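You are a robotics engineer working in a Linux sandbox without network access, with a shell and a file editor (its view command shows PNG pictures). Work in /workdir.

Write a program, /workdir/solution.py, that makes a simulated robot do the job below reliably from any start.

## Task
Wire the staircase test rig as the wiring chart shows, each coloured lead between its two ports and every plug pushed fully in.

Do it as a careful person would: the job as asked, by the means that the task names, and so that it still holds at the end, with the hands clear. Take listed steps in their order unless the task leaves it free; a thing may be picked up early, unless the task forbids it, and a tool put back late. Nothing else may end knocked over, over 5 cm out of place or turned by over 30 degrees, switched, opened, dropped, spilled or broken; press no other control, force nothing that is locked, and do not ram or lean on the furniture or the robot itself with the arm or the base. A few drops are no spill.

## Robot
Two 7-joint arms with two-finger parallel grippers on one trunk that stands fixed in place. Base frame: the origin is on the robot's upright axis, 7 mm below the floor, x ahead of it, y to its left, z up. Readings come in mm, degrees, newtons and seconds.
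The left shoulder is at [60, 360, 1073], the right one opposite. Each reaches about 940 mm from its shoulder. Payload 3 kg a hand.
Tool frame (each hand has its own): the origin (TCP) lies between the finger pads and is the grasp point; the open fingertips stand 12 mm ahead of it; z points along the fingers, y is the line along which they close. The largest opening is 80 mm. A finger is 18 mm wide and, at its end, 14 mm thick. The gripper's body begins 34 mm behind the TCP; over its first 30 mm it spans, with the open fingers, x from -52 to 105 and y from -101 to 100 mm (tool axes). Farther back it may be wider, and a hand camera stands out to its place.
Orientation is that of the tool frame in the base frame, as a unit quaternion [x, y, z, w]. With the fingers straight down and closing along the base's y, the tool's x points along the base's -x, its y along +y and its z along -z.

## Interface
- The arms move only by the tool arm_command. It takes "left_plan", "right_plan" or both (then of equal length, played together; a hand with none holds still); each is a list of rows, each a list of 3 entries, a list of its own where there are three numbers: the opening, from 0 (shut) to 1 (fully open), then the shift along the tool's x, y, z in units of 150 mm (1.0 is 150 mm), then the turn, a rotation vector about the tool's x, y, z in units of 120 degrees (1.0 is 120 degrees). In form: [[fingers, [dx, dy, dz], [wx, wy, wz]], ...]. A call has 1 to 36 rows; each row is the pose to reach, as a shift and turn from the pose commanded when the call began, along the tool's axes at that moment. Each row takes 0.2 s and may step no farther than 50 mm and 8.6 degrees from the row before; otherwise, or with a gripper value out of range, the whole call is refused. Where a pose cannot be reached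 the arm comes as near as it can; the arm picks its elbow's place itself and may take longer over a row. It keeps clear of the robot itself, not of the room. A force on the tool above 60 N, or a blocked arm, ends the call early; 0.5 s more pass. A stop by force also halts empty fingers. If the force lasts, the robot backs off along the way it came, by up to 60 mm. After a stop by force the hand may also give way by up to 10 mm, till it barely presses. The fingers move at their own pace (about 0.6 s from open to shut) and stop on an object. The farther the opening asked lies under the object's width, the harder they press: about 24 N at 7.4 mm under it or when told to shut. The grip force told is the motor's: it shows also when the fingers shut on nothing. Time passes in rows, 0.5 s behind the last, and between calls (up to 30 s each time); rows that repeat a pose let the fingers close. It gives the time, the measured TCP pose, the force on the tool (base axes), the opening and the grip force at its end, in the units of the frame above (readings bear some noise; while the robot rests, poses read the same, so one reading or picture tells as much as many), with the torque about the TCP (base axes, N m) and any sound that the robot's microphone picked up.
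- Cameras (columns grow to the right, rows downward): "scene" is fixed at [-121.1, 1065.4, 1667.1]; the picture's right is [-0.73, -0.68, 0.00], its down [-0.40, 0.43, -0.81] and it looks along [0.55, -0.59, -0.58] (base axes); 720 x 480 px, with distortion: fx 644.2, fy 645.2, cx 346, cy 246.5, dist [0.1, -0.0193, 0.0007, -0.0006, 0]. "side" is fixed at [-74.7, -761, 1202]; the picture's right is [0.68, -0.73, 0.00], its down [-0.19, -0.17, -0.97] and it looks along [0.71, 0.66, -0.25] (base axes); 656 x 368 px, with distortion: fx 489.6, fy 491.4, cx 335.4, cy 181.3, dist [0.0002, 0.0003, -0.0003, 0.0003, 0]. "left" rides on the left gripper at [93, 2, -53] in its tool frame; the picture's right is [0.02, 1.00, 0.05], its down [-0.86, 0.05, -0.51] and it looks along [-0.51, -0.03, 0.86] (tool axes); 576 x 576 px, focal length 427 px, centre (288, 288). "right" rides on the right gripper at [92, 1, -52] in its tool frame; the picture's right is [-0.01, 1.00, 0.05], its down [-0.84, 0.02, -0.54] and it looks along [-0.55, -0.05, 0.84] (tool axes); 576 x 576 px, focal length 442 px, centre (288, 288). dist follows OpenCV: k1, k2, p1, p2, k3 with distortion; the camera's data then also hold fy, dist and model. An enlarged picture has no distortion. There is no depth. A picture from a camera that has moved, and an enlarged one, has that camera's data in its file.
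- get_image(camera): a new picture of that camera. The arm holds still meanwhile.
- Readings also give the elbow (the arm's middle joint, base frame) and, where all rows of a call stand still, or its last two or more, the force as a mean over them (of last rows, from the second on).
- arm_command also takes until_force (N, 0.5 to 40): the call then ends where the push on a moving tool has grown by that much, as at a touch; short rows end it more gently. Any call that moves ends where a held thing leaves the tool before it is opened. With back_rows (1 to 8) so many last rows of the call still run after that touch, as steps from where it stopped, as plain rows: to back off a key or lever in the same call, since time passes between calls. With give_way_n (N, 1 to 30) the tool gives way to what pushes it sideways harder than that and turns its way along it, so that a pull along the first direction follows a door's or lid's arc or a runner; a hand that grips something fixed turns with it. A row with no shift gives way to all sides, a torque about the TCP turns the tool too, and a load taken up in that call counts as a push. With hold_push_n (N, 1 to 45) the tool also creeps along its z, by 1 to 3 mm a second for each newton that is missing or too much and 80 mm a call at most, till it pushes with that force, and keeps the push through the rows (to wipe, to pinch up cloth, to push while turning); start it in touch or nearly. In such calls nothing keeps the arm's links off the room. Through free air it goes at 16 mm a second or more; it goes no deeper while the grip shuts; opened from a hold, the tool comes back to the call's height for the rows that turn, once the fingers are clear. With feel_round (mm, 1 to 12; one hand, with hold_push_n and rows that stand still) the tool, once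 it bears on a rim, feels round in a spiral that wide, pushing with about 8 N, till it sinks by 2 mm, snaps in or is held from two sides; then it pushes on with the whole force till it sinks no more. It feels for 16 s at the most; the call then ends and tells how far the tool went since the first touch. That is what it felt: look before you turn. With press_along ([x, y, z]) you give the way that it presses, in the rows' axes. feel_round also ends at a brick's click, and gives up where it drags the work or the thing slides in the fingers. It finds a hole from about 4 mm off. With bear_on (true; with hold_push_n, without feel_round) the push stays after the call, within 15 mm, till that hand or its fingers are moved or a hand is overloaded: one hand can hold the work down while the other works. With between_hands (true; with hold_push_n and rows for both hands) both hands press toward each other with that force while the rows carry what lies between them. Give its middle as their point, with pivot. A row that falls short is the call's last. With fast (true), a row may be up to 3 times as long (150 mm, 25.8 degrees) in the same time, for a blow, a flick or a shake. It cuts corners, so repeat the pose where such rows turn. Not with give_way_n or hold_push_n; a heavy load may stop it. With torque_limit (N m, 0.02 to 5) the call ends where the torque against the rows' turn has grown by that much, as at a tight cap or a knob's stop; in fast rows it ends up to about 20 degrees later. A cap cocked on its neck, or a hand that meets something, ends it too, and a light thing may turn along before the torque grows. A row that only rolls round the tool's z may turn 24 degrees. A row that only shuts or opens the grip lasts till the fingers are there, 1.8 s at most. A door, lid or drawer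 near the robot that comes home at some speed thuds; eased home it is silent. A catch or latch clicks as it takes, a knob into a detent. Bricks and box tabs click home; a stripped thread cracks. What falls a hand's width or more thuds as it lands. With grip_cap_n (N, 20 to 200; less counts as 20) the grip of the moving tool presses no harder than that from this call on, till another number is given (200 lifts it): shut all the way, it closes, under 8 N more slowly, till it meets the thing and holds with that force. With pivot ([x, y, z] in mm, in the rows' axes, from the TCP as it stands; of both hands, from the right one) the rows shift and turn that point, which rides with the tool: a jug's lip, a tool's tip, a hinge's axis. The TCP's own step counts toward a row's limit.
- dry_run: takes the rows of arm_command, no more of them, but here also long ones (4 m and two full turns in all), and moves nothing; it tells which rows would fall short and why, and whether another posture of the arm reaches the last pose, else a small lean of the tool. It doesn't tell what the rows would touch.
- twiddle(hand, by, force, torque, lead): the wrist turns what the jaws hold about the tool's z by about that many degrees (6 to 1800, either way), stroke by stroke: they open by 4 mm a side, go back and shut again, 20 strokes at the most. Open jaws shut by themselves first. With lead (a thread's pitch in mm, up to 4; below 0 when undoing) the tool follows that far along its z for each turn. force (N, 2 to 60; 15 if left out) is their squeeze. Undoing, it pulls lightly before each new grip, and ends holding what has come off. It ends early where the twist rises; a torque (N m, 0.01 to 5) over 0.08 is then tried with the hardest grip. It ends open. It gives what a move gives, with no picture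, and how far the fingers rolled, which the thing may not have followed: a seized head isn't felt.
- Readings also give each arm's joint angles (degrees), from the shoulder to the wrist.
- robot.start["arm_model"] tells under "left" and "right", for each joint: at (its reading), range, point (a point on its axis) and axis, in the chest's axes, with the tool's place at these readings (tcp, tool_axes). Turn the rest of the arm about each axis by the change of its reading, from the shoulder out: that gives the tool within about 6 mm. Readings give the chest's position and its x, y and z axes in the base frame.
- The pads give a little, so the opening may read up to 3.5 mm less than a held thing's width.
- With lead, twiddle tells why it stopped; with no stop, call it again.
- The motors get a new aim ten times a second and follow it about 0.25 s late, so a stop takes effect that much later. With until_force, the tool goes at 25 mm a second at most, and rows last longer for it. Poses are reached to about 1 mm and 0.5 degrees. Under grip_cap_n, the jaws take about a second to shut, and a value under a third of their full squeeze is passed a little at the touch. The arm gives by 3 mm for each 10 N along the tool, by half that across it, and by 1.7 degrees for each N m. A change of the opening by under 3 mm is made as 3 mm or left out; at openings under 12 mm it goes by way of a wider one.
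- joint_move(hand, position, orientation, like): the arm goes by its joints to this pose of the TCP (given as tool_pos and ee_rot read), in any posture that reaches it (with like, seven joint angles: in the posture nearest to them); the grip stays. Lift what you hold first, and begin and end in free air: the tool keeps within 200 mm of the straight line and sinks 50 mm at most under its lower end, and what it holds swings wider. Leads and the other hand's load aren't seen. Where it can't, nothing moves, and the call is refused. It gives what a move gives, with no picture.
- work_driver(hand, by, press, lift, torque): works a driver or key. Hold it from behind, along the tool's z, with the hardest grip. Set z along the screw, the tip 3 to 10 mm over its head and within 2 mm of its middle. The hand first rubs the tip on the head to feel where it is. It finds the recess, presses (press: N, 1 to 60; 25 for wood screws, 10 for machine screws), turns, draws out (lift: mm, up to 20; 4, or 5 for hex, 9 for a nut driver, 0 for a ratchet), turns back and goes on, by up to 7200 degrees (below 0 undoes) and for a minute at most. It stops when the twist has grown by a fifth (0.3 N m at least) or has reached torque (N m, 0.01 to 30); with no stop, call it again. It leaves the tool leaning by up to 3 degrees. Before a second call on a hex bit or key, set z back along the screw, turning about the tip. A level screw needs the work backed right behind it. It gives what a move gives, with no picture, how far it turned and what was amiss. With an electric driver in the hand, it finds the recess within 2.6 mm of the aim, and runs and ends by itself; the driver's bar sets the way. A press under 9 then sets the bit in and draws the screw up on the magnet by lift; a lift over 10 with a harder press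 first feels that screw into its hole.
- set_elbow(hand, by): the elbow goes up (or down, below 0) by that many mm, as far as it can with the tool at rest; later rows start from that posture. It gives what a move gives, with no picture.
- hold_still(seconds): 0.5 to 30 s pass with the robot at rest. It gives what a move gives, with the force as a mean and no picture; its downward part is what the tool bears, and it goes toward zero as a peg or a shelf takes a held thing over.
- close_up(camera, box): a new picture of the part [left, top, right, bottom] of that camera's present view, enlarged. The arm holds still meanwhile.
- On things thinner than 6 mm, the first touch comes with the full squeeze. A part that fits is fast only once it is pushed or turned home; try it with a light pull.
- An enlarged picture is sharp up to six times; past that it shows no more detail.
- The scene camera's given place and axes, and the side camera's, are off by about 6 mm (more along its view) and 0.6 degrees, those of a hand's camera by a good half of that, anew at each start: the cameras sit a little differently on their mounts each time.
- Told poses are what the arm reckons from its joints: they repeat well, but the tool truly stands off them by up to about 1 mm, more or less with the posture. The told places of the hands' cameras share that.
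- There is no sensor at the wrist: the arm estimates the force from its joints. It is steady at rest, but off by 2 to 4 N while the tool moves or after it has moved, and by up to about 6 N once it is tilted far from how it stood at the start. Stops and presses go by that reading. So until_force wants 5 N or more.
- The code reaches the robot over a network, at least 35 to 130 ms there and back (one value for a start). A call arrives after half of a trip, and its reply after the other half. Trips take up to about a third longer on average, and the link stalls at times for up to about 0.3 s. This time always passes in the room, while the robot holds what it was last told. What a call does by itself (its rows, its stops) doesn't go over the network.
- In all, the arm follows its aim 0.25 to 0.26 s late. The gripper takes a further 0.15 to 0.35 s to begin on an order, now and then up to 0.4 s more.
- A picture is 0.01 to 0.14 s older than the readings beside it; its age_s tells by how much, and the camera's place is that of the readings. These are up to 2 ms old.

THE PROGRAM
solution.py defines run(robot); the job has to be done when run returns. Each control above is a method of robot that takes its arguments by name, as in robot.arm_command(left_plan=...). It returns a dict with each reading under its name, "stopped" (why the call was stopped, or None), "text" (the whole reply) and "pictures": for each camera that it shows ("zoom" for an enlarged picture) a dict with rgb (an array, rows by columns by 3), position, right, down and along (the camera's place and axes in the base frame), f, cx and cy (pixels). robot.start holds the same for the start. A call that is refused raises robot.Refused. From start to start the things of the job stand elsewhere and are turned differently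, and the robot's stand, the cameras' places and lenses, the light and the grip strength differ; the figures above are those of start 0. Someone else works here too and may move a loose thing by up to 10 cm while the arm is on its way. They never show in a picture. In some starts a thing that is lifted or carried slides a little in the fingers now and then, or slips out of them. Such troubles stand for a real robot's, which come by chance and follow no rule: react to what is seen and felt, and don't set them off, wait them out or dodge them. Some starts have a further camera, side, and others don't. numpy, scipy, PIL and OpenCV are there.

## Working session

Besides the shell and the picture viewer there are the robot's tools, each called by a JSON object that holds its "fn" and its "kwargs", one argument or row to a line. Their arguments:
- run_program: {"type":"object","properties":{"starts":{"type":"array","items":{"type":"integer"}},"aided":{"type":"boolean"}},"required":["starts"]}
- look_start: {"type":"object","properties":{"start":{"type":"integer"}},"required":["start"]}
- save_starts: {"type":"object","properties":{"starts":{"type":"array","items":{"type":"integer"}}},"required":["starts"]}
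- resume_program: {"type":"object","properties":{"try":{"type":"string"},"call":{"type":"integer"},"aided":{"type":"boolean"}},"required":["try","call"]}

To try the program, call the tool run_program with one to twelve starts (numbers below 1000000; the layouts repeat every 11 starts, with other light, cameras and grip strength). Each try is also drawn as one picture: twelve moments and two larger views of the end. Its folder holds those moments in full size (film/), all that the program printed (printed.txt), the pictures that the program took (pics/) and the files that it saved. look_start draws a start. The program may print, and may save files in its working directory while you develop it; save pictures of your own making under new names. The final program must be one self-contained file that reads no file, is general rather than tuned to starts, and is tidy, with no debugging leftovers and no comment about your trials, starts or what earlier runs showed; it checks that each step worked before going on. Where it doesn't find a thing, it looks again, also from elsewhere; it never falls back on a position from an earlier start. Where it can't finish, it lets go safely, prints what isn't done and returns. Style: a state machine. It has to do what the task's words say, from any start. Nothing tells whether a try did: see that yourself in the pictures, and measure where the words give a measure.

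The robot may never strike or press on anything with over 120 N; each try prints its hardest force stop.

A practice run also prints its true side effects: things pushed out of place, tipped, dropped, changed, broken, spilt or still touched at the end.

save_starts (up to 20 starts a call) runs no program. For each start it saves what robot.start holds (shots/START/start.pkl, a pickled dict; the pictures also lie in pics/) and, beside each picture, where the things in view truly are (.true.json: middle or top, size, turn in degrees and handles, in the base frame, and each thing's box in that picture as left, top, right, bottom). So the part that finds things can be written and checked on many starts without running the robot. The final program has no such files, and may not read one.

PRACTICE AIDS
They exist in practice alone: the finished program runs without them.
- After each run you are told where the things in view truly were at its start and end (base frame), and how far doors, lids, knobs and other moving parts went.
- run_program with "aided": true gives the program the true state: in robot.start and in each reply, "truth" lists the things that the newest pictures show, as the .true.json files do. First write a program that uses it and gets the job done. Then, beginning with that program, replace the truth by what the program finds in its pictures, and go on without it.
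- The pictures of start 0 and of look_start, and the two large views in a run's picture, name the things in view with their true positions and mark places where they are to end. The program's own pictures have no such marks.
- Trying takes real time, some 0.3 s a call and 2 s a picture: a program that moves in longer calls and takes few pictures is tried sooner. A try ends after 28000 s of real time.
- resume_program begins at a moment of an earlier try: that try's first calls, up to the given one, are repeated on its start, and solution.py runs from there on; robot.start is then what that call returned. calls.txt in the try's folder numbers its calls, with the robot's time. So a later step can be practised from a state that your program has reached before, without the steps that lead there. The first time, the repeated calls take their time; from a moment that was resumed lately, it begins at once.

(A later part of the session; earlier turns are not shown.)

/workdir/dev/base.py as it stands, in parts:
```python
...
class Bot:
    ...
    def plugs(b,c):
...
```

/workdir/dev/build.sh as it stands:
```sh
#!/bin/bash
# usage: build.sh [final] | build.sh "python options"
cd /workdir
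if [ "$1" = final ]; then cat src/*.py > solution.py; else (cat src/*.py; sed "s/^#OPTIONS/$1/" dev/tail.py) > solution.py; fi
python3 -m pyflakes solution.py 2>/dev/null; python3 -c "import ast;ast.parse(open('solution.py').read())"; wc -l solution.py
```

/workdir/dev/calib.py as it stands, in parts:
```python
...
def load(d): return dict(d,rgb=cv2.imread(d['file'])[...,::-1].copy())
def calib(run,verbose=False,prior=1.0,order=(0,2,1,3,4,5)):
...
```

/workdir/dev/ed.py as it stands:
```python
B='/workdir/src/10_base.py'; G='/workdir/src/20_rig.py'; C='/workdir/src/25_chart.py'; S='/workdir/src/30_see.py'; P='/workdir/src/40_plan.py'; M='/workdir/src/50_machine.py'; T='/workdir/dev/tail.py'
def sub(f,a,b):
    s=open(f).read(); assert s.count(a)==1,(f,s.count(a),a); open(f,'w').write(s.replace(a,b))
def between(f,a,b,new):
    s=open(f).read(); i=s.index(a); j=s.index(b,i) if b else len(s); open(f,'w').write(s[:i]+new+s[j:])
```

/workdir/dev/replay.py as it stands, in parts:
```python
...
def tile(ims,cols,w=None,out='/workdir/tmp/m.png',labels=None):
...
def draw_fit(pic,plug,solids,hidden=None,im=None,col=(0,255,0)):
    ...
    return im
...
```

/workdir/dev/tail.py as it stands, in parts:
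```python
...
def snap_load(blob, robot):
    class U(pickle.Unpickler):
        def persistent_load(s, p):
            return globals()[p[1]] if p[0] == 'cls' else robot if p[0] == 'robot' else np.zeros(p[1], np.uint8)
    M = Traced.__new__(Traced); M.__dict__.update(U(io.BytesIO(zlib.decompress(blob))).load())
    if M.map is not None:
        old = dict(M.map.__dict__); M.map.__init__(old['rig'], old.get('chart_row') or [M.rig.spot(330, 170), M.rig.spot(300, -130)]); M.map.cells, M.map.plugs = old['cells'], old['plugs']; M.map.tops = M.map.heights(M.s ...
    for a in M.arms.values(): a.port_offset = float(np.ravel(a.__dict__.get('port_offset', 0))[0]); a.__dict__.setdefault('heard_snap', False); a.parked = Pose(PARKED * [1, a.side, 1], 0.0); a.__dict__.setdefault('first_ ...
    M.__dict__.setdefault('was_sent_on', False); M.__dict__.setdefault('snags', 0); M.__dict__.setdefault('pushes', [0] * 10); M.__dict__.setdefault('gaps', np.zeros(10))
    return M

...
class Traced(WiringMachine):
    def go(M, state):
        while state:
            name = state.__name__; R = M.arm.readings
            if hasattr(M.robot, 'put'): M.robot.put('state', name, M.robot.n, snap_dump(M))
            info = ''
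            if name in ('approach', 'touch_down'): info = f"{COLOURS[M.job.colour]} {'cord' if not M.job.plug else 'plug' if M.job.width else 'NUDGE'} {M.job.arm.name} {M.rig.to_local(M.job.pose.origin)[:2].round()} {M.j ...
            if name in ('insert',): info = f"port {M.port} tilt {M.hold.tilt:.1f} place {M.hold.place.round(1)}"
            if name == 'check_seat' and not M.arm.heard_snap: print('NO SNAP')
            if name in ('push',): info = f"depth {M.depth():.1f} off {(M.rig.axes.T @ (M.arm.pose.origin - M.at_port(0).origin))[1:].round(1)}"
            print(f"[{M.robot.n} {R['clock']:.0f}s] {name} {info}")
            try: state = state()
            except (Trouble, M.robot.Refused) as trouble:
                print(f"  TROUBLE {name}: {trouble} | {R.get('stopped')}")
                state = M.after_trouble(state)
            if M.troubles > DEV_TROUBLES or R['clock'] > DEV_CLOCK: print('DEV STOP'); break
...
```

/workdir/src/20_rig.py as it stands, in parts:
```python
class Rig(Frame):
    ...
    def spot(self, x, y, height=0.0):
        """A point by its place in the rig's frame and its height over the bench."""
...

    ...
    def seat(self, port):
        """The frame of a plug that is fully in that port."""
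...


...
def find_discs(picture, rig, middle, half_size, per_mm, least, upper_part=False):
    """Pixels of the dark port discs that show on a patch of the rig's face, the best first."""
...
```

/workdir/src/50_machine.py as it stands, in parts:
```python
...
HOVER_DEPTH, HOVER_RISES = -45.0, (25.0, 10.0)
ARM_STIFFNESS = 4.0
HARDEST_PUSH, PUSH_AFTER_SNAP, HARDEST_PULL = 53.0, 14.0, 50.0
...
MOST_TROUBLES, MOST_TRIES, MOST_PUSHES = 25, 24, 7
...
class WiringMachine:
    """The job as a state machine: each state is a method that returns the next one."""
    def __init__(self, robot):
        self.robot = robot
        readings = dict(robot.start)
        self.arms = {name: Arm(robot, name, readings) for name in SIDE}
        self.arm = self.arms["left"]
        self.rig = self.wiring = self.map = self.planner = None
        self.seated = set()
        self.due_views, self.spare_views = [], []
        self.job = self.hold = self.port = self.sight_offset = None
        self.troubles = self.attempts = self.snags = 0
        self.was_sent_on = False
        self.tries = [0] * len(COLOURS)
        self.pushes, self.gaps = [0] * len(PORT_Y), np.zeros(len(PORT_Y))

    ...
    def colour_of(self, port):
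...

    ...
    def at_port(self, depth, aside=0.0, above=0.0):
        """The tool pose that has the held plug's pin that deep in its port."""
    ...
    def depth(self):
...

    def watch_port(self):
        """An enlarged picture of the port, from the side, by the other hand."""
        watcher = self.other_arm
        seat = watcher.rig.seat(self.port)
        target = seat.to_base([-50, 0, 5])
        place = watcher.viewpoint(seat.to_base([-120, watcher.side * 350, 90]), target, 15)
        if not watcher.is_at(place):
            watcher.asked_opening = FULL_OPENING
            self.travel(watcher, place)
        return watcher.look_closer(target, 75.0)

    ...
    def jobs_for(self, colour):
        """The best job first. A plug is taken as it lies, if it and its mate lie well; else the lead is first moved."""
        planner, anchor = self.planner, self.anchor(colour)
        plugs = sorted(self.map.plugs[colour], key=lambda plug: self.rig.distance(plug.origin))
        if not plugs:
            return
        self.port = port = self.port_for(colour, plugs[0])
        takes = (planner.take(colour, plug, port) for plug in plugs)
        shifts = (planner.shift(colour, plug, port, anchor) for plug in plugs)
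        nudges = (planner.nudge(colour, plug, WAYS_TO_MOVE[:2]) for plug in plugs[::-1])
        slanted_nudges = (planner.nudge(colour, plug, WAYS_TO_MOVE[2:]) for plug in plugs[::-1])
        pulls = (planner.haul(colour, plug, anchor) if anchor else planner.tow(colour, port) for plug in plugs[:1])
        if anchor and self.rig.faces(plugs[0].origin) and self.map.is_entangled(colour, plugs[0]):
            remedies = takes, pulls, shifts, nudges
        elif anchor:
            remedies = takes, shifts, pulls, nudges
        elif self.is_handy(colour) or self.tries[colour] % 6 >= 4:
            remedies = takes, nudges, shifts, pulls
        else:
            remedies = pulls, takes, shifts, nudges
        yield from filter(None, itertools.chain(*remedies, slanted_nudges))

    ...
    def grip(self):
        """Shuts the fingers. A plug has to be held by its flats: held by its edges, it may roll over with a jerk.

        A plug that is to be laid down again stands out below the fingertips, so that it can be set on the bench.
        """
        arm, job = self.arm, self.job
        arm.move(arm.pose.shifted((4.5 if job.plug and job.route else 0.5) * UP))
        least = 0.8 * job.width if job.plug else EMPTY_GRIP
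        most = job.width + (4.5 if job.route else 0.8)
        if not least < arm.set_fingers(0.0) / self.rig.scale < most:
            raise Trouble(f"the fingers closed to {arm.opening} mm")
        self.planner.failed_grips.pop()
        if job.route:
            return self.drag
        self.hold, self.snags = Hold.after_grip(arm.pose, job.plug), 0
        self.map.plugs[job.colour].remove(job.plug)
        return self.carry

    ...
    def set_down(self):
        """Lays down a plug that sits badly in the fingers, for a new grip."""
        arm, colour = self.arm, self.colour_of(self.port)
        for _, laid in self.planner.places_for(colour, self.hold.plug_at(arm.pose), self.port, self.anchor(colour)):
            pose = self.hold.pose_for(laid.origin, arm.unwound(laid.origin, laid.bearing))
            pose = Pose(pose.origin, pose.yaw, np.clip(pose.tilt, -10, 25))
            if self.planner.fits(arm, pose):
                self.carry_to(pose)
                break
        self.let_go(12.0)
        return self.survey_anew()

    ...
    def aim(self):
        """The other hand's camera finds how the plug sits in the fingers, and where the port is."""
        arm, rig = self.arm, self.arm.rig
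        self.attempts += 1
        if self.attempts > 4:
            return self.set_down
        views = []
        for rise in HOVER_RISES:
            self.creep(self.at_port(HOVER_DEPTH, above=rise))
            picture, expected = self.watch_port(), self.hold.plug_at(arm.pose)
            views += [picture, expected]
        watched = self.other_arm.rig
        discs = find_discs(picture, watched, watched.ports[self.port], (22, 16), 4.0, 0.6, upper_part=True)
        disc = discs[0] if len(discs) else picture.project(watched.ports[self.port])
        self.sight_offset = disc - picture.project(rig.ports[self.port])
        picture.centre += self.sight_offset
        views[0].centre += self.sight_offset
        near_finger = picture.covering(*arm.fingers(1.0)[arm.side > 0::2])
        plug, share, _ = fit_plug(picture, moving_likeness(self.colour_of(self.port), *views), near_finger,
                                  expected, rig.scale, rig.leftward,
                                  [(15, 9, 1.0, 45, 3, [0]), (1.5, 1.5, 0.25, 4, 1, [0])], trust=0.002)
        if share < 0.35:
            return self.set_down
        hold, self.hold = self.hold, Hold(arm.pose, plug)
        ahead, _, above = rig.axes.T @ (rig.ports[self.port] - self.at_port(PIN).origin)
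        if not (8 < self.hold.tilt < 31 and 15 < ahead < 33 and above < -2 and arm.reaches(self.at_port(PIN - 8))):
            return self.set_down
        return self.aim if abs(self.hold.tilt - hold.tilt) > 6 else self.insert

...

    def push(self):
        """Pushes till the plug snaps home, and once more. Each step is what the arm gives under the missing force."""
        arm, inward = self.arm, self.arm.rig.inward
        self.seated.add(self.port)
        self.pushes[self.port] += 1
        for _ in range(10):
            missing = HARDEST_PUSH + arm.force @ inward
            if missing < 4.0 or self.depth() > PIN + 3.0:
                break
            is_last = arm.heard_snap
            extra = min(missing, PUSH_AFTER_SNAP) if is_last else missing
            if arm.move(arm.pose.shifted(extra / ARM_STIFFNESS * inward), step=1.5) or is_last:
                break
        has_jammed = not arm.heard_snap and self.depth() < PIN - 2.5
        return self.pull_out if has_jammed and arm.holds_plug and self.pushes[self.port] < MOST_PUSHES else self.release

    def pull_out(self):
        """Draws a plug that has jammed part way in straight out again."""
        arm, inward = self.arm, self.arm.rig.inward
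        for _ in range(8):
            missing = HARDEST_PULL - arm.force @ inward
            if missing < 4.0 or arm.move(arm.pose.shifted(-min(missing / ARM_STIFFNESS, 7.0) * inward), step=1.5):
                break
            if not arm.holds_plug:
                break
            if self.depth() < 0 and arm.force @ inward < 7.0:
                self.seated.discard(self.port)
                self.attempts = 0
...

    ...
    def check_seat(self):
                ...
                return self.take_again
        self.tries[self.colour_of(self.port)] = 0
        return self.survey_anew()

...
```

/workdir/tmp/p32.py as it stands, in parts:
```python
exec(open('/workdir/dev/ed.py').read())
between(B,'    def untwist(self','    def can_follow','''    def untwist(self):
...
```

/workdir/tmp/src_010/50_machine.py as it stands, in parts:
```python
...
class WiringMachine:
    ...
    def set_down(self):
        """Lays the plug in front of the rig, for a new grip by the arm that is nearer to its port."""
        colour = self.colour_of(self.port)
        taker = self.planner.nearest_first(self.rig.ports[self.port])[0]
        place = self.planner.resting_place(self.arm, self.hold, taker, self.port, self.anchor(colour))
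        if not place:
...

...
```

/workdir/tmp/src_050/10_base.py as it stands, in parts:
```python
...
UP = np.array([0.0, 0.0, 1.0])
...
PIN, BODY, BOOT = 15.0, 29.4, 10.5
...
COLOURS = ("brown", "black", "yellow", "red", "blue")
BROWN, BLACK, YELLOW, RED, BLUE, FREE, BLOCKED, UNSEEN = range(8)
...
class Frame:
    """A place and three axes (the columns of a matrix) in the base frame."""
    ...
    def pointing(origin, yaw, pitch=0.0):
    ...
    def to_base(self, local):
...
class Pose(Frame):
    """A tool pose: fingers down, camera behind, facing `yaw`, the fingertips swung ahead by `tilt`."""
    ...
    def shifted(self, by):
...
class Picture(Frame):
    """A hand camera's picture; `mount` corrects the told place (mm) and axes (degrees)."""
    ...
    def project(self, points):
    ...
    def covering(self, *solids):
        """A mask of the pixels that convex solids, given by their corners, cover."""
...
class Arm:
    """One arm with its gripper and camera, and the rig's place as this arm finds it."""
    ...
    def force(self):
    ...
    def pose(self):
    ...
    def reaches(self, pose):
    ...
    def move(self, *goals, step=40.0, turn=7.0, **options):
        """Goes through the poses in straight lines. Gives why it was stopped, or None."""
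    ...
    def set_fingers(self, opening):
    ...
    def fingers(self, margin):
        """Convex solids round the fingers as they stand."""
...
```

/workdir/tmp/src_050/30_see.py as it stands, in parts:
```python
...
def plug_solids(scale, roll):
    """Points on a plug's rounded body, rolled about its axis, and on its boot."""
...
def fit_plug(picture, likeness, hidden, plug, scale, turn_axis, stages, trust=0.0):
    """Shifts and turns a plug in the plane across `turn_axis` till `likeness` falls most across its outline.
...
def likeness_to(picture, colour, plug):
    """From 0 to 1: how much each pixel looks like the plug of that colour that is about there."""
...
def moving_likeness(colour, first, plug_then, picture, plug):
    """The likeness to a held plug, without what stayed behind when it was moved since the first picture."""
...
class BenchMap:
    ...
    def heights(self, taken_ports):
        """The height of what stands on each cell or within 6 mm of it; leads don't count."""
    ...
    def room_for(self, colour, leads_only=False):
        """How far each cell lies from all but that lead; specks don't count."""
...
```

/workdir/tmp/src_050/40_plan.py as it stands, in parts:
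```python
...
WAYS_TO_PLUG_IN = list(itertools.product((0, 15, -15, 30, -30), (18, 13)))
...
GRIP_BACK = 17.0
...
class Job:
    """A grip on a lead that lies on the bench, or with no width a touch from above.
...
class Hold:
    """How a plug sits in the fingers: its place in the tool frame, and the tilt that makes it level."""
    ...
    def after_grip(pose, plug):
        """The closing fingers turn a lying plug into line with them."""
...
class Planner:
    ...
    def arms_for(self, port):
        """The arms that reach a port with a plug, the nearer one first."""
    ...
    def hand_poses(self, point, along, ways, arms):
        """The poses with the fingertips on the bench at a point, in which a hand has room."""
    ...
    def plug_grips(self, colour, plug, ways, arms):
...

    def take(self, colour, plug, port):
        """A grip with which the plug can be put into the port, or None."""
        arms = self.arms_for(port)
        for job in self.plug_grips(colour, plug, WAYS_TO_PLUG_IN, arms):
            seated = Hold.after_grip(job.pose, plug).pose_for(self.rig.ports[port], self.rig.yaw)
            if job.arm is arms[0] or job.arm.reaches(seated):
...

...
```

View /workdir/tmp/m.png

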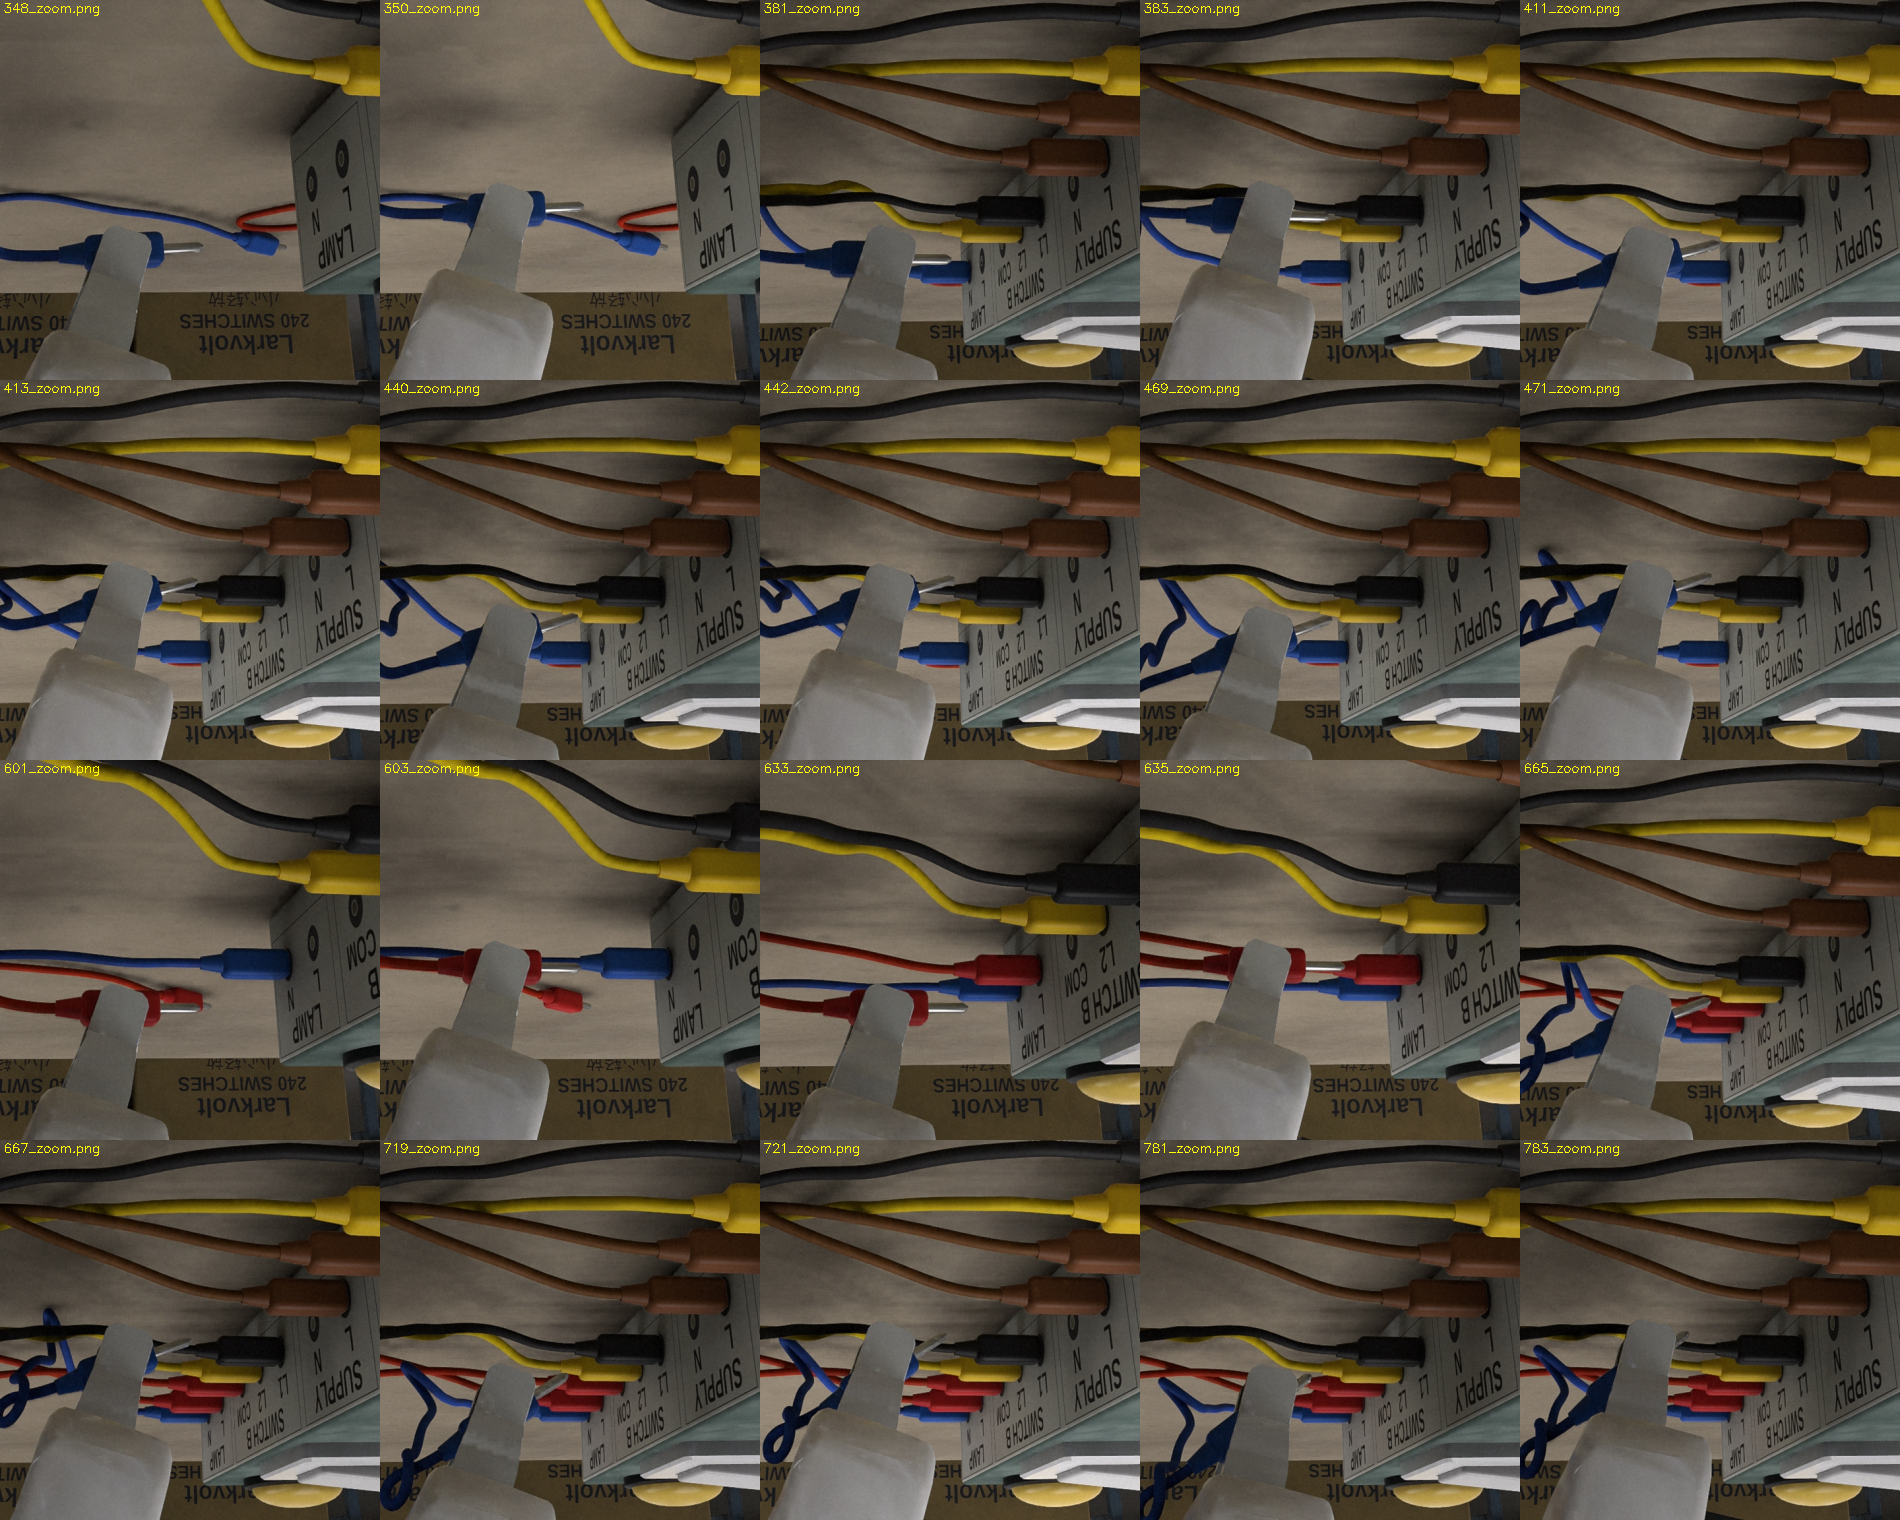

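```bash
cd /workdir && cat > tmp/t35.py <<'E'
exec(open('/workdir/dev/calib.py').read())
run='050_start241117'; o=calib(run); rig=o['right'][0]; watched,mount=o['left'][:2]
def zoom(n):
    f=f'/workdir/runs/{run}/pics/{n}_zoom.png'; d=json.load(open(f[:-3]+'json')); d={k:(np.array(v) if isinstance(v,list) else v) for k,v in d.items()}; d['file']=f; return Picture(load(d),mount)
ims=[]
class A: fingers=Arm.fingers; opening=11.2
CASES=[]
for a,b,port in ((348,350,9),(381,383,4),(411,413,4),(440,442,4)):
    views=[]
    for n,rise in ((a,25),(b,10)):
        expected=Frame(rig.seat(port).to_base([HOVER_DEPTH-PIN*rig.scale,0,rise]),rig.axes); picture=zoom(n); views+=[picture,expected]
    arm=A(); p=Pose(expected.origin,rig.yaw,18); arm.pose=p.shifted(-p.axes@[-15,0,13.5])
    discs=find_discs(picture,watched,watched.ports[port],(22,16),4.0,0.6,upper_part=True)
    disc=discs[0] if len(discs) else picture.project(watched.ports[port]); off=disc-picture.project(rig.ports[port]); picture.centre+=off; views[0].centre+=off
    near=picture.covering(*arm.fingers(1.0)[0::2]); lk=moving_likeness(BLUE,*views)
    plug,share,length=fit_plug(picture,lk,near,expected,rig.scale,rig.leftward,[(15,9,1.0,45,3,[0]),(1.5,1.5,0.25,4,1,[0])],trust=0.002)
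    h=Hold(arm.pose,plug); print(b,len(discs),off,round(share,2),length,h.tilt,h.place)
    ims+=[draw_fit(picture,plug,plug_solids(rig.scale,0),near)]+[cv2.cvtColor((x*255).astype(np.uint8),8) for x in (likeness_to(picture,BLUE,expected),lk)]
tile(ims,6,320)
E
python3 tmp/t35.py
```

```text
350 1 [ 1.18 14.58] 0.83 45.164062 21.00000000000001 [-12.9   0.   12. ]
383 1 [ 0.08 13.28] 0.81 38.0 16.00000000000001 [-9.28  0.    6.04]
413 1 [-0.55 13.5 ] 0.78 37.365234 33.00000000000001 [-11.4    0.    10.02]
442 1 [-1.39 13.63] 0.85 35.96875 34.00000000000001 [-10.59   0.    10.41]
```

View /workdir/tmp/m.png

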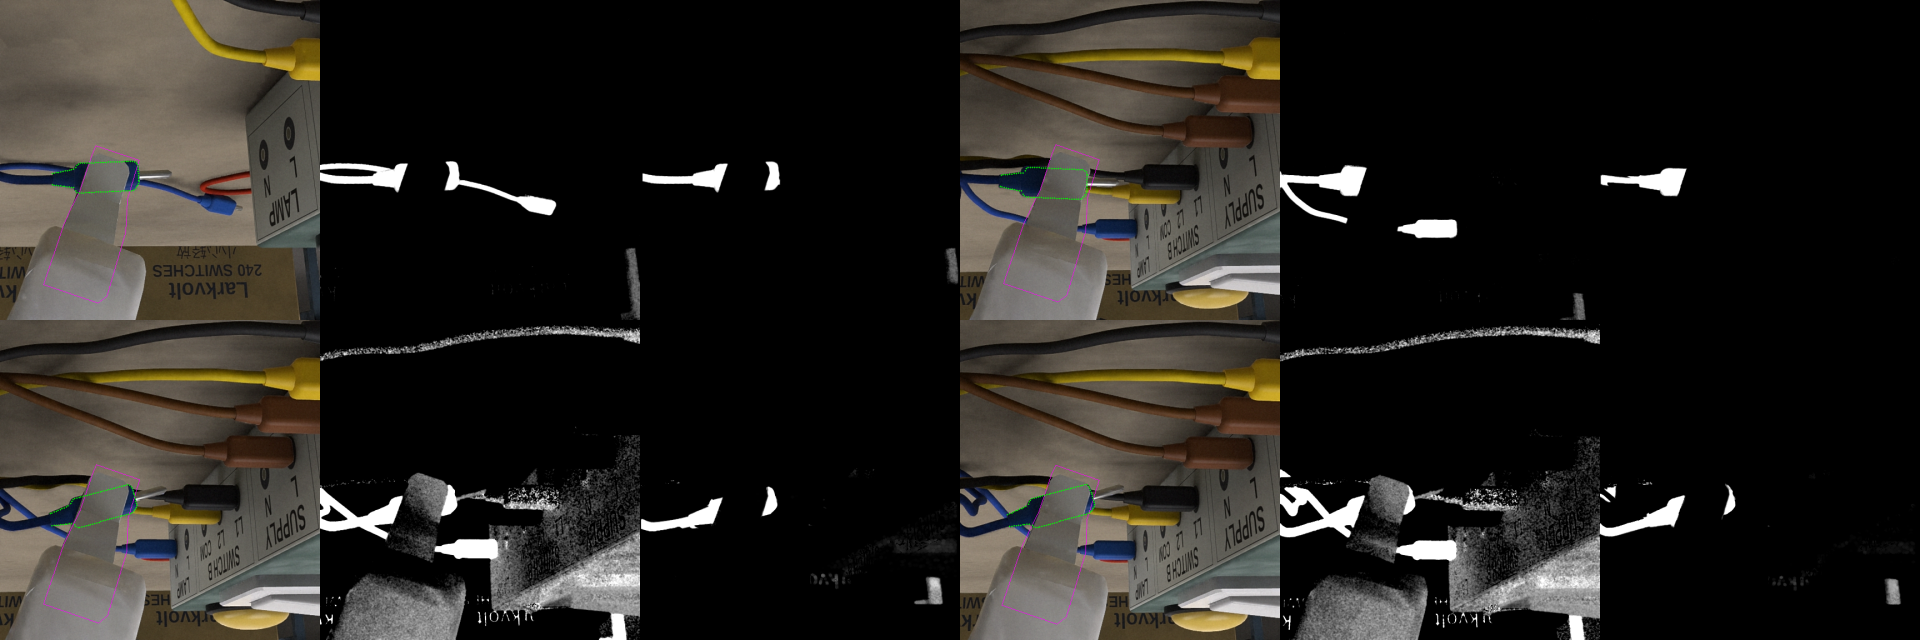

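```bash
cd /workdir && for r in runs/0{12,13,24,29,36,37,39}_*; do grep -B1 -A0 "set_down" $r/printed.txt | grep -v "^--" | tr '\n' ' ' | sed "s|^|$r |" | cut -c1-300 | grep set_down; done; python3 - <<'E'
exec(open('dev/ed.py').read())
sub(M,'''    def watch_port(self):''','''    def free_depth(self):
        """How deep the held plug can go before the fingers come close to the rig's face, or the hand to its top."""
        ahead, _, above = self.rig.axes.T @ (self.arm.rig.ports[self.port] - self.at_port(PIN).origin)
        return PIN + min(ahead - 15.0, -2 * (above + 2.0), 0.0)

    def watch_port(self):''')
sub(M,'''        ahead, _, above = rig.axes.T @ (rig.ports[self.port] - self.at_port(PIN).origin)
        if not (8 < self.hold.tilt < 31 and 15 < ahead < 33 and above < -2 and arm.reaches(self.at_port(PIN - 8))):
            return self.set_down
''','''        is_firm = np.linalg.norm(self.hold.place) < BODY + 5
        if not (is_firm and 8 < self.hold.tilt < 31 and self.free_depth() > 8 and arm.reaches(self.at_port(PIN - 8))):
            return self.set_down
''')
between(M,'    def push(self):','    def pull_out(self):','''    def push(self):
        """Pushes till the plug snaps home, and once more. Each step is what the arm gives under the missing force.

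        A plug that sits too deep in the fingers for that is put in part way, and then taken anew.
        """
        arm, inward, free_depth = self.arm, self.arm.rig.inward, self.free_depth()
        self.seated.add(self.port)
        self.pushes[self.port] += 1
        for _ in range(10):
            missing = HARDEST_PUSH + arm.force @ inward
            if free_depth < PIN:
                missing = min(missing, (free_depth - self.depth()) * ARM_STIFFNESS)
            if missing < 4.0 or self.depth() > PIN + 3.0:
                break
            is_last = arm.heard_snap
            extra = min(missing, PUSH_AFTER_SNAP) if is_last else missing
            if arm.move(arm.pose.shifted(extra / ARM_STIFFNESS * inward), step=1.5) or is_last:
                break
        has_jammed = not arm.heard_snap and self.depth() < free_depth - 2.5
        arm.heard_snap &= free_depth == PIN
        return self.pull_out if has_jammed and arm.holds_plug and self.pushes[self.port] < MOST_PUSHES else self.release

''')
sub(P,'''    def take(self, colour, plug, port):
        """A grip with which the plug can be put into the port, or None."""
        arms = self.arms_for(port)
        for job in self.plug_grips(colour, plug, WAYS_TO_PLUG_IN, arms):
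''','''    def take(self, colour, plug, port, dip):
        """A grip with which the plug can be put into the port, or None. `dip` allows for a pin that points down."""
        arms = self.arms_for(port)
        for job in self.plug_grips(colour, plug, [(turn, tilt - dip) for turn, tilt in WAYS_TO_PLUG_IN], arms):
''')
sub(M,'planner.take(colour, plug, port) for','planner.take(colour, plug, port, self.dips[colour]) for')
sub(M,'''        self.tries = [0] * len(COLOURS)
''','''        self.tries, self.dips = [0] * len(COLOURS), [0] * len(COLOURS)
''')
sub(M,'''        self.tries[self.colour_of(self.port)] = 0
''','''        colour = self.colour_of(self.port)
        self.tries[colour] = self.dips[colour] = 0
''')
sub(M,'''        """Lays down a plug that sits badly in the fingers, for a new grip."""
        arm, colour = self.arm, self.colour_of(self.port)
''','''        """Lays down a plug that sits badly in the fingers, for a new grip. Its cord may then lift its rear end."""
        arm, colour = self.arm, self.colour_of(self.port)
        self.dips[colour] = np.clip(self.hold.tilt - self.job.pose.tilt - 7, 6, 28)
''')
sub(M,'''        arm.move(arm.pose.shifted((4.5 if job.plug and job.route else 0.5) * UP))
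''','''        lift = 4.0 if job.route else 0.3 * self.dips[job.colour]
        arm.move(arm.pose.shifted((0.5 + lift if job.plug else 0.5) * UP))
''')
sub(T,"M.__dict__.setdefault('was_sent_on', False);","M.__dict__.setdefault('was_sent_on', False); M.__dict__.setdefault('dips', [0] * 5);")
sub(T,"place {M.hold.place.round(1)}\"","place {M.hold.place.round(1)} free {M.free_depth():.1f}\"")
sub(T,"if name in ('insert',):","if name in ('insert', 'set_down'):")
E
cat dev/exp.py; python3 dev/lint.py; dev/build.sh "DEV_CLOCK=75"
```

```text
# usage: exp.py run n script.py : solution.py that loads the machine of the last state begun at or before call n and runs experiment(M)
import sys,pickle,base64,glob
run,n=sys.argv[1],int(sys.argv[2]); last=None
with open(f'/workdir/runs/{run}/record.pkl','rb') as f:
    while True:
        try: it=pickle.load(f)
        except Exception: break
        if it[0]=='state' and it[2]<=n: last=it
src=''.join(open(f).read() for f in sorted(glob.glob('/workdir/src/*.py')))
opt=open(sys.argv[3]).read()+f"\nTraced.experiment = experiment\nRESUME=('experiment',{n},{base64.b64encode(last[3])!r})"
open('/workdir/solution.py','w').write(src+open('/workdir/dev/tail.py').read().replace('#OPTIONS',opt)); print(last[1],last[2])
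unused []
undefined ['trouble']
long []
1783 solution.py
```

{"fn": "run_program", "kwargs": {
  "starts": [241117,64005]
}}

```text
start 241117: the program ran to its end; ended at 75 s after 51 calls; force stops 0; side effects: none; picture: runs/051_start241117/film.png
truly, at the start (base frame, mm): brown test lead middle [797.0, 155.0, 736.0]; brown plug middle [904.0, 176.0, 739.0], turned -85.0 degrees; brown plug middle [908.0, 132.0, 739.0], turned -85.0 degrees; black test lead middle [817.0, 218.0, 736.0]; black plug middle [919.0, 262.0, 739.0], turned -78.0 degrees; black plug middle [928.0, 219.0, 739.0], turned -78.0 degrees; yellow test lead middle [703.0, 284.0, 736.0]; yellow plug middle [808.0, 319.0, 739.0], turned -83.0 degrees; yellow plug middle [813.0, 275.0, 739.0], turned -83.0 degrees; red test lead middle [778.0, -448.0, 736.0]; red plug middle [855.0, -370.0, 739.0], turned -57.0 degrees; red plug middle [881.0, -406.0, 739.0], turned -55.0 degrees; blue test lead middle [706.0, -493.0, 747.0]; blue plug middle [807.0, -531.0, 739.0], turned 154.0 degrees; blue plug middle [780.0, -574.0, 739.0], turned -58.0 degrees; left test rig rocker middle [767.0, 43.0, 809.0], turned to -6.0 degrees (shut -6.0, open 6.0)
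truly, at the end (base frame, mm): brown test lead middle [797.0, 155.0, 736.0]; brown plug middle [904.0, 176.0, 739.0], turned -85.0 degrees; black test lead middle [817.0, 218.0, 736.0]; black plug middle [919.0, 262.0, 739.0], turned -78.0 degrees; black plug middle [928.0, 219.0, 739.0], turned -78.0 degrees; yellow test lead middle [703.0, 284.0, 736.0]; yellow plug middle [808.0, 319.0, 739.0], turned -83.0 degrees; yellow plug middle [813.0, 275.0, 739.0], turned -83.0 degrees; red test lead middle [778.0, -448.0, 736.0]; red plug middle [855.0, -370.0, 739.0], turned -57.0 degrees; red plug middle [881.0, -406.0, 739.0], turned -55.0 degrees; blue test lead middle [706.0, -493.0, 747.0]; blue plug middle [807.0, -531.0, 739.0], turned 154.0 degrees; blue plug middle [780.0, -574.0, 739.0], turned -58.0 degrees; left test rig rocker middle [767.0, 43.0, 809.0], turned to -6.0 degrees (shut -6.0, open 6.0); wiring chart middle [1069.0, -59.0, 890.0], turned -100.0 degrees
truly, parts that move: left test rig rocker turns from -6 (shut) to 6 (open) degrees: -6 at the start, -6 to -6 on the way, -6 at the end; right test rig rocker turns from -6 (shut) to 6 (open) degrees: -6 at the start, -6 to -6 on the way, -6 at the end

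start 64005: the program ran to its end; ended at 78 s after 49 calls; force stops 0; side effects: none; picture: runs/051_start64005/film.png
truly, at the start (base frame, mm): brown test lead middle [642.0, 171.0, 737.0]; brown plug middle [750.0, 200.0, 741.0], turned -86.0 degrees; brown plug middle [753.0, 157.0, 741.0], turned -86.0 degrees; black test lead middle [625.0, 399.0, 737.0]; black plug middle [737.0, 407.0, 741.0], turned -97.0 degrees; black plug middle [732.0, 363.0, 741.0], turned -97.0 degrees; yellow test lead middle [626.0, 248.0, 737.0]; yellow plug middle [733.0, 280.0, 741.0], turned -85.0 degrees; yellow plug middle [737.0, 236.0, 741.0], turned -85.0 degrees; red test lead middle [786.0, -370.0, 737.0]; red plug middle [880.0, -304.0, 741.0], turned -81.0 degrees; red plug middle [887.0, -348.0, 741.0], turned -81.0 degrees; blue test lead middle [682.0, -523.0, 737.0]; blue plug middle [794.0, -531.0, 741.0], turned -105.0 degrees; blue plug middle [782.0, -573.0, 741.0], turned -105.0 degrees; left test rig rocker middle [764.0, 43.0, 815.0], turned to -6.0 degrees (shut -6.0, open 6.0)
truly, at the end (base frame, mm): brown test lead middle [642.0, 171.0, 737.0]; brown plug middle [750.0, 200.0, 741.0], turned -86.0 degrees; brown plug middle [753.0, 157.0, 741.0], turned -86.0 degrees; black test lead middle [625.0, 399.0, 737.0]; black plug middle [737.0, 407.0, 741.0], turned -97.0 degrees; black plug middle [732.0, 363.0, 741.0], turned -97.0 degrees; yellow test lead middle [626.0, 248.0, 737.0]; yellow plug middle [733.0, 280.0, 741.0], turned -85.0 degrees; yellow plug middle [737.0, 236.0, 741.0], turned -85.0 degrees; red test lead middle [786.0, -370.0, 737.0]; red plug middle [887.0, -348.0, 741.0], turned -81.0 degrees;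 blue test lead middle [682.0, -523.0, 737.0]; blue plug middle [794.0, -531.0, 741.0], turned -105.0 degrees; blue plug middle [782.0, -573.0, 741.0], turned -105.0 degrees; left test rig rocker middle [764.0, 43.0, 815.0], turned to -6.0 degrees (shut -6.0, open 6.0)
truly, parts that move: left test rig rocker turns from -6 (shut) to 6 (open) degrees: -6 at the start, -6 to -6 on the way, -6 at the end; right test rig rocker turns from -6 (shut) to 6 (open) degrees: -6 at the start, -6 to -6 on the way, -6 at the end
```

```bash
cd /workdir && head -8 runs/051_start64005/printed.txt; cat > tmp/e3.py <<'E'
DEV_CLOCK=2600
def experiment(M):
    M.seated={0,1,2,3,5,6,9}; M.arm=a=M.arms['right']; a.asked_opening=0.0; a.last_yaw=0.0; M.arms['left'].last_yaw=0.0; M.arms['left'].asked_opening=80.0
    M.tries=[0,0,0,0,1]; M.pushes=[0]*10; M.port=4; M.attempts=0
    for c in (BROWN,BLACK,YELLOW,BLUE): M.map.plugs[c]=[]; M.map.cells[M.map.cells==c]=FREE
    M.map.tops=M.map.heights(M.seated); M.map.room=M.map.room_for(None)
    plug=Frame.pointing(a.rig.spot(-100,-400,6),0.0); _,pose=next(M.planner.hand_poses(plug.to_base([-GRIP_BACK,0,0]),0.0,WAYS_TO_PLUG_IN,[a]))
    M.job=Job(BLUE,a,pose,12,plug); M.hold=Hold.after_grip(pose,plug)
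    return M.aim
def survey(M):
    if 4 in M.seated: print('SEATED',M.gaps[4]); return None
    return WiringMachine.survey(M)
Traced.survey=survey
E
python3 dev/exp.py 051_start241117 51 tmp/e3.py
```

```text
[0 0s] locate_rig 
[3 4s] calibrate 
[28 36s] read_chart 
   untwist r -138 4
[34 51s] survey 
[47 74s] choose 
[47 74s] approach black plug left [  4. 480.] [-7. 18.] op 26
DEV STOP
touch_down 47
```

{"fn": "resume_program", "kwargs": {
  "try": "050_start241117",
  "call": 360
}}

```text
start 241117: the program ran to its end; ended at 977 s after 78 calls; force stops 0; side effects: none; picture: runs/052_start241117/film.png
truly, at the start (base frame, mm): brown test lead middle [797.0, 155.0, 736.0]; brown plug middle [904.0, 176.0, 739.0], turned -85.0 degrees; brown plug middle [908.0, 132.0, 739.0], turned -85.0 degrees; black test lead middle [817.0, 218.0, 736.0]; black plug middle [919.0, 262.0, 739.0], turned -78.0 degrees; black plug middle [928.0, 219.0, 739.0], turned -78.0 degrees; yellow test lead middle [703.0, 284.0, 736.0]; yellow plug middle [808.0, 319.0, 739.0], turned -83.0 degrees; yellow plug middle [813.0, 275.0, 739.0], turned -83.0 degrees; red test lead middle [778.0, -448.0, 736.0]; red plug middle [855.0, -370.0, 739.0], turned -57.0 degrees; red plug middle [881.0, -406.0, 739.0], turned -55.0 degrees; blue test lead middle [706.0, -493.0, 747.0]; blue plug middle [807.0, -531.0, 739.0], turned 154.0 degrees; blue plug middle [780.0, -574.0, 739.0], turned -58.0 degrees; left test rig rocker middle [767.0, 43.0, 809.0], turned to -6.0 degrees (shut -6.0, open 6.0)
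truly, at the end (base frame, mm): brown test lead middle [603.0, -8.0, 747.0]; brown plug middle [705.0, -41.0, 761.0], turned -93.0 degrees; brown plug middle [708.0, 8.0, 761.0], turned -92.0 degrees; black test lead middle [638.0, -17.0, 761.0]; black plug middle [702.0, -128.0, 761.0], turned -93.0 degrees; black plug middle [711.0, 82.0, 761.0], turned -92.0 degrees; yellow test lead middle [624.0, -55.0, 753.0]; yellow plug middle [700.0, -165.0, 761.0], turned -93.0 degrees; yellow plug middle [709.0, 45.0, 761.0], turned -92.0 degrees; red test lead middle [771.0, -458.0, 736.0]; red plug middle [850.0, -376.0, 739.0], turned -53.0 degrees; red plug middle [870.0, -418.0, 739.0], turned -53.0 degrees; blue test lead middle [638.0, -167.0, 754.0]; blue plug middle [694.0, -288.0, 761.0], turned -46.0 degrees; blue plug middle [704.0, -78.0, 761.0], turned 91.0 degrees; right test rig rocker middle [758.0, -168.0, 809.0], turned to -6.0 degrees (shut -6.0, open 6.0)
truly, parts that move: left test rig rocker turns from -6 (shut) to 6 (open) degrees: -6 at the start, -6 to -6 on the way, -6 at the end; right test rig rocker turns from -6 (shut) to 6 (open) degrees: -6 at the start, -6 to -6 on the way, -6 at the end
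```

{"fn": "resume_program", "kwargs": {
  "try": "050_start241117",
  "call": 332
}}

```text
start 241117: the program ran to its end; ended at 751 s after 27 calls; force stops 0; side effects: none; picture: runs/053_start241117/film.png
truly, at the start (base frame, mm): brown test lead middle [797.0, 155.0, 736.0]; brown plug middle [904.0, 176.0, 739.0], turned -85.0 degrees; brown plug middle [908.0, 132.0, 739.0], turned -85.0 degrees; black test lead middle [817.0, 218.0, 736.0]; black plug middle [919.0, 262.0, 739.0], turned -78.0 degrees; black plug middle [928.0, 219.0, 739.0], turned -78.0 degrees; yellow test lead middle [703.0, 284.0, 736.0]; yellow plug middle [808.0, 319.0, 739.0], turned -83.0 degrees; yellow plug middle [813.0, 275.0, 739.0], turned -83.0 degrees; red test lead middle [778.0, -448.0, 736.0]; red plug middle [855.0, -370.0, 739.0], turned -57.0 degrees; red plug middle [881.0, -406.0, 739.0], turned -55.0 degrees; blue test lead middle [706.0, -493.0, 747.0]; blue plug middle [807.0, -531.0, 739.0], turned 154.0 degrees; blue plug middle [780.0, -574.0, 739.0], turned -58.0 degrees; left test rig rocker middle [767.0, 43.0, 809.0], turned to -6.0 degrees (shut -6.0, open 6.0)
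truly, at the end (base frame, mm): brown test lead middle [604.0, -8.0, 747.0]; brown plug middle [705.0, -41.0, 761.0], turned -93.0 degrees; brown plug middle [708.0, 8.0, 761.0], turned -92.0 degrees; black test lead middle [619.0, -18.0, 759.0]; black plug middle [702.0, -128.0, 761.0], turned -93.0 degrees; black plug middle [711.0, 82.0, 761.0], turned -92.0 degrees; yellow test lead middle [623.0, -55.0, 753.0]; yellow plug middle [700.0, -165.0, 761.0], turned -93.0 degrees; yellow plug middle [709.0, 45.0, 761.0], turned -92.0 degrees; red test lead middle [771.0, -458.0, 736.0]; red plug middle [850.0, -376.0, 739.0], turned -53.0 degrees; red plug middle [870.0, -418.0, 739.0], turned -53.0 degrees; blue test lead middle [624.0, -178.0, 755.0]; blue plug middle [694.0, -288.0, 761.0], turned -90.0 degrees; blue plug middle [704.0, -78.0, 761.0], turned -92.0 degrees; right test rig rocker middle [758.0, -168.0, 809.0], turned to -6.0 degrees (shut -6.0, open 6.0)
truly, parts that move: left test rig rocker turns from -6 (shut) to 6 (open) degrees: -6 at the start, -6 to -6 on the way, -6 at the end; right test rig rocker turns from -6 (shut) to 6 (open) degrees: -6 at the start, -6 to -6 on the way, -6 at the end
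```

```bash
cd /workdir && for r in runs/05[23]_*; do echo $r; grep -v "^ *$" $r/printed.txt | cut -c1-200; done
```

```text
runs/052_start241117
[51 784s] experiment 
[51 784s] aim 
[56 790s] set_down port 4 tilt 33.0 place [-13.6  -0.   12.2] free 15.0
[64 820s] survey 
[69 830s] choose 
[69 830s] approach blue plug right [-147. -297.] [-37.  10.] op 26
[71 833s] touch_down blue plug right [-146. -300.] [-31.  10.] op 26
[75 842s] grip 
[77 844s] carry 
[79 862s] aim 
[84 869s] set_down port 4 tilt 32.0 place [-13.3   0.   13.5] free 15.0
[92 898s] survey 
   untwist r -70 5
[99 916s] choose 
[99 916s] approach blue plug right [-158. -290.] [-35.   3.] op 26
[101 920s] touch_down blue plug right [-157. -293.] [-31.   3.] op 26
[105 929s] grip 
[107 931s] carry 
[109 949s] aim 
[114 956s] aim 
[118 958s] insert port 4 tilt 19.9 place [-13.9   0.   11.9] free 15.0
[121 964s] push depth 8.2 off [-0.7 -0.7]
[123 968s] release 
[129 977s] check_seat 
[129 977s] survey 
SEATED 0.0
real 308
runs/053_start241117
[51 707s] experiment 
[51 707s] aim 
[56 714s] insert port 4 tilt 17.0 place [-9.6  0.   7.5] free 11.0
[59 720s] push depth 8.6 off [-0.8  0.2]
[61 722s] release 
NO SNAP
[66 730s] check_seat 
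   gap 4 5.8
[67 730s] take_again 
[70 738s] push depth 8.2 off [-0.3 -0.2]
[72 741s] release 
[78 751s] check_seat 
[78 751s] survey 
SEATED 0.0
real 64
```

```bash
cd /workdir && python3 - <<'E'
exec(open('dev/ed.py').read())
sub(M,'self.job.pose.tilt - 7, 6, 28)','self.job.pose.tilt - 3, 6, 28)')
E
cat > tmp/e4.py <<'E'
DEV_CLOCK=2600
def experiment(M):
    M.arm=a=M.arms['right']; a.asked_opening=0.0; a.last_yaw=-60.0; p=a.pose; print('opening',a.opening,p.angles)
    for aside in (9,-9,9,-9):
        a.set_fingers(36.0); a.move(p.shifted(aside*p.axes[:,1]),step=10.0); print(aside,a.set_fingers(0.0),a.force)
        if a.opening<12.5: break
E
python3 dev/exp.py 051_start241117 51 tmp/e4.py
```

```text
touch_down 47
```

{"fn": "resume_program", "kwargs": {
  "try": "050_start241117",
  "call": 441
}}

```text
start 241117: the program ran to its end; ended at 1014 s after 12 calls; force stops 0; side effects: sr blue b is still touched; picture: runs/054_start241117/film.png
truly, at the start (base frame, mm): brown test lead middle [797.0, 155.0, 736.0]; brown plug middle [904.0, 176.0, 739.0], turned -85.0 degrees; brown plug middle [908.0, 132.0, 739.0], turned -85.0 degrees; black test lead middle [817.0, 218.0, 736.0]; black plug middle [919.0, 262.0, 739.0], turned -78.0 degrees; black plug middle [928.0, 219.0, 739.0], turned -78.0 degrees; yellow test lead middle [703.0, 284.0, 736.0]; yellow plug middle [808.0, 319.0, 739.0], turned -83.0 degrees; yellow plug middle [813.0, 275.0, 739.0], turned -83.0 degrees; red test lead middle [778.0, -448.0, 736.0]; red plug middle [855.0, -370.0, 739.0], turned -57.0 degrees; red plug middle [881.0, -406.0, 739.0], turned -55.0 degrees; blue test lead middle [706.0, -493.0, 747.0]; blue plug middle [807.0, -531.0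, 739.0], turned 154.0 degrees; blue plug middle [780.0, -574.0, 739.0], turned -58.0 degrees; left test rig rocker middle [767.0, 43.0, 809.0], turned to -6.0 degrees (shut -6.0, open 6.0)
truly, at the end (base frame, mm): brown test lead middle [604.0, -8.0, 747.0]; brown plug middle [705.0, -41.0, 761.0], turned -93.0 degrees; brown plug middle [708.0, 8.0, 761.0], turned -92.0 degrees; black test lead middle [619.0, -18.0, 759.0]; black plug middle [702.0, -128.0, 761.0], turned -93.0 degrees; black plug middle [711.0, 82.0, 761.0], turned -92.0 degrees; yellow test lead middle [623.0, -55.0, 753.0]; yellow plug middle [700.0, -165.0, 761.0], turned -93.0 degrees; yellow plug middle [709.0, 45.0, 761.0], turned -92.0 degrees; red test lead middle [771.0, -458.0, 736.0]; red plug middle [850.0, -376.0, 739.0], turned -53.0 degrees; red plug middle [870.0, -418.0, 739.0], turned -53.0 degrees; blue test lead middle [558.0, -320.0, 753.0]; blue plug middle [694.0, -289.0, 761.0], turned 71.0 degrees; blue plug middle [548.0, -395.0, 746.0], turned -101.0 degrees; right test rig rocker middle [758.0, -168.0, 809.0], turned to -6.0 degrees (shut -6.0, open 6.0)
truly, parts that move: left test rig rocker turns from -6 (shut) to 6 (open) degrees: -6 at the start, -6 to -6 on the way, -6 at the end; right test rig rocker turns from -6 (shut) to 6 (open) degrees: -6 at the start, -6 to -6 on the way, -6 at the end
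```

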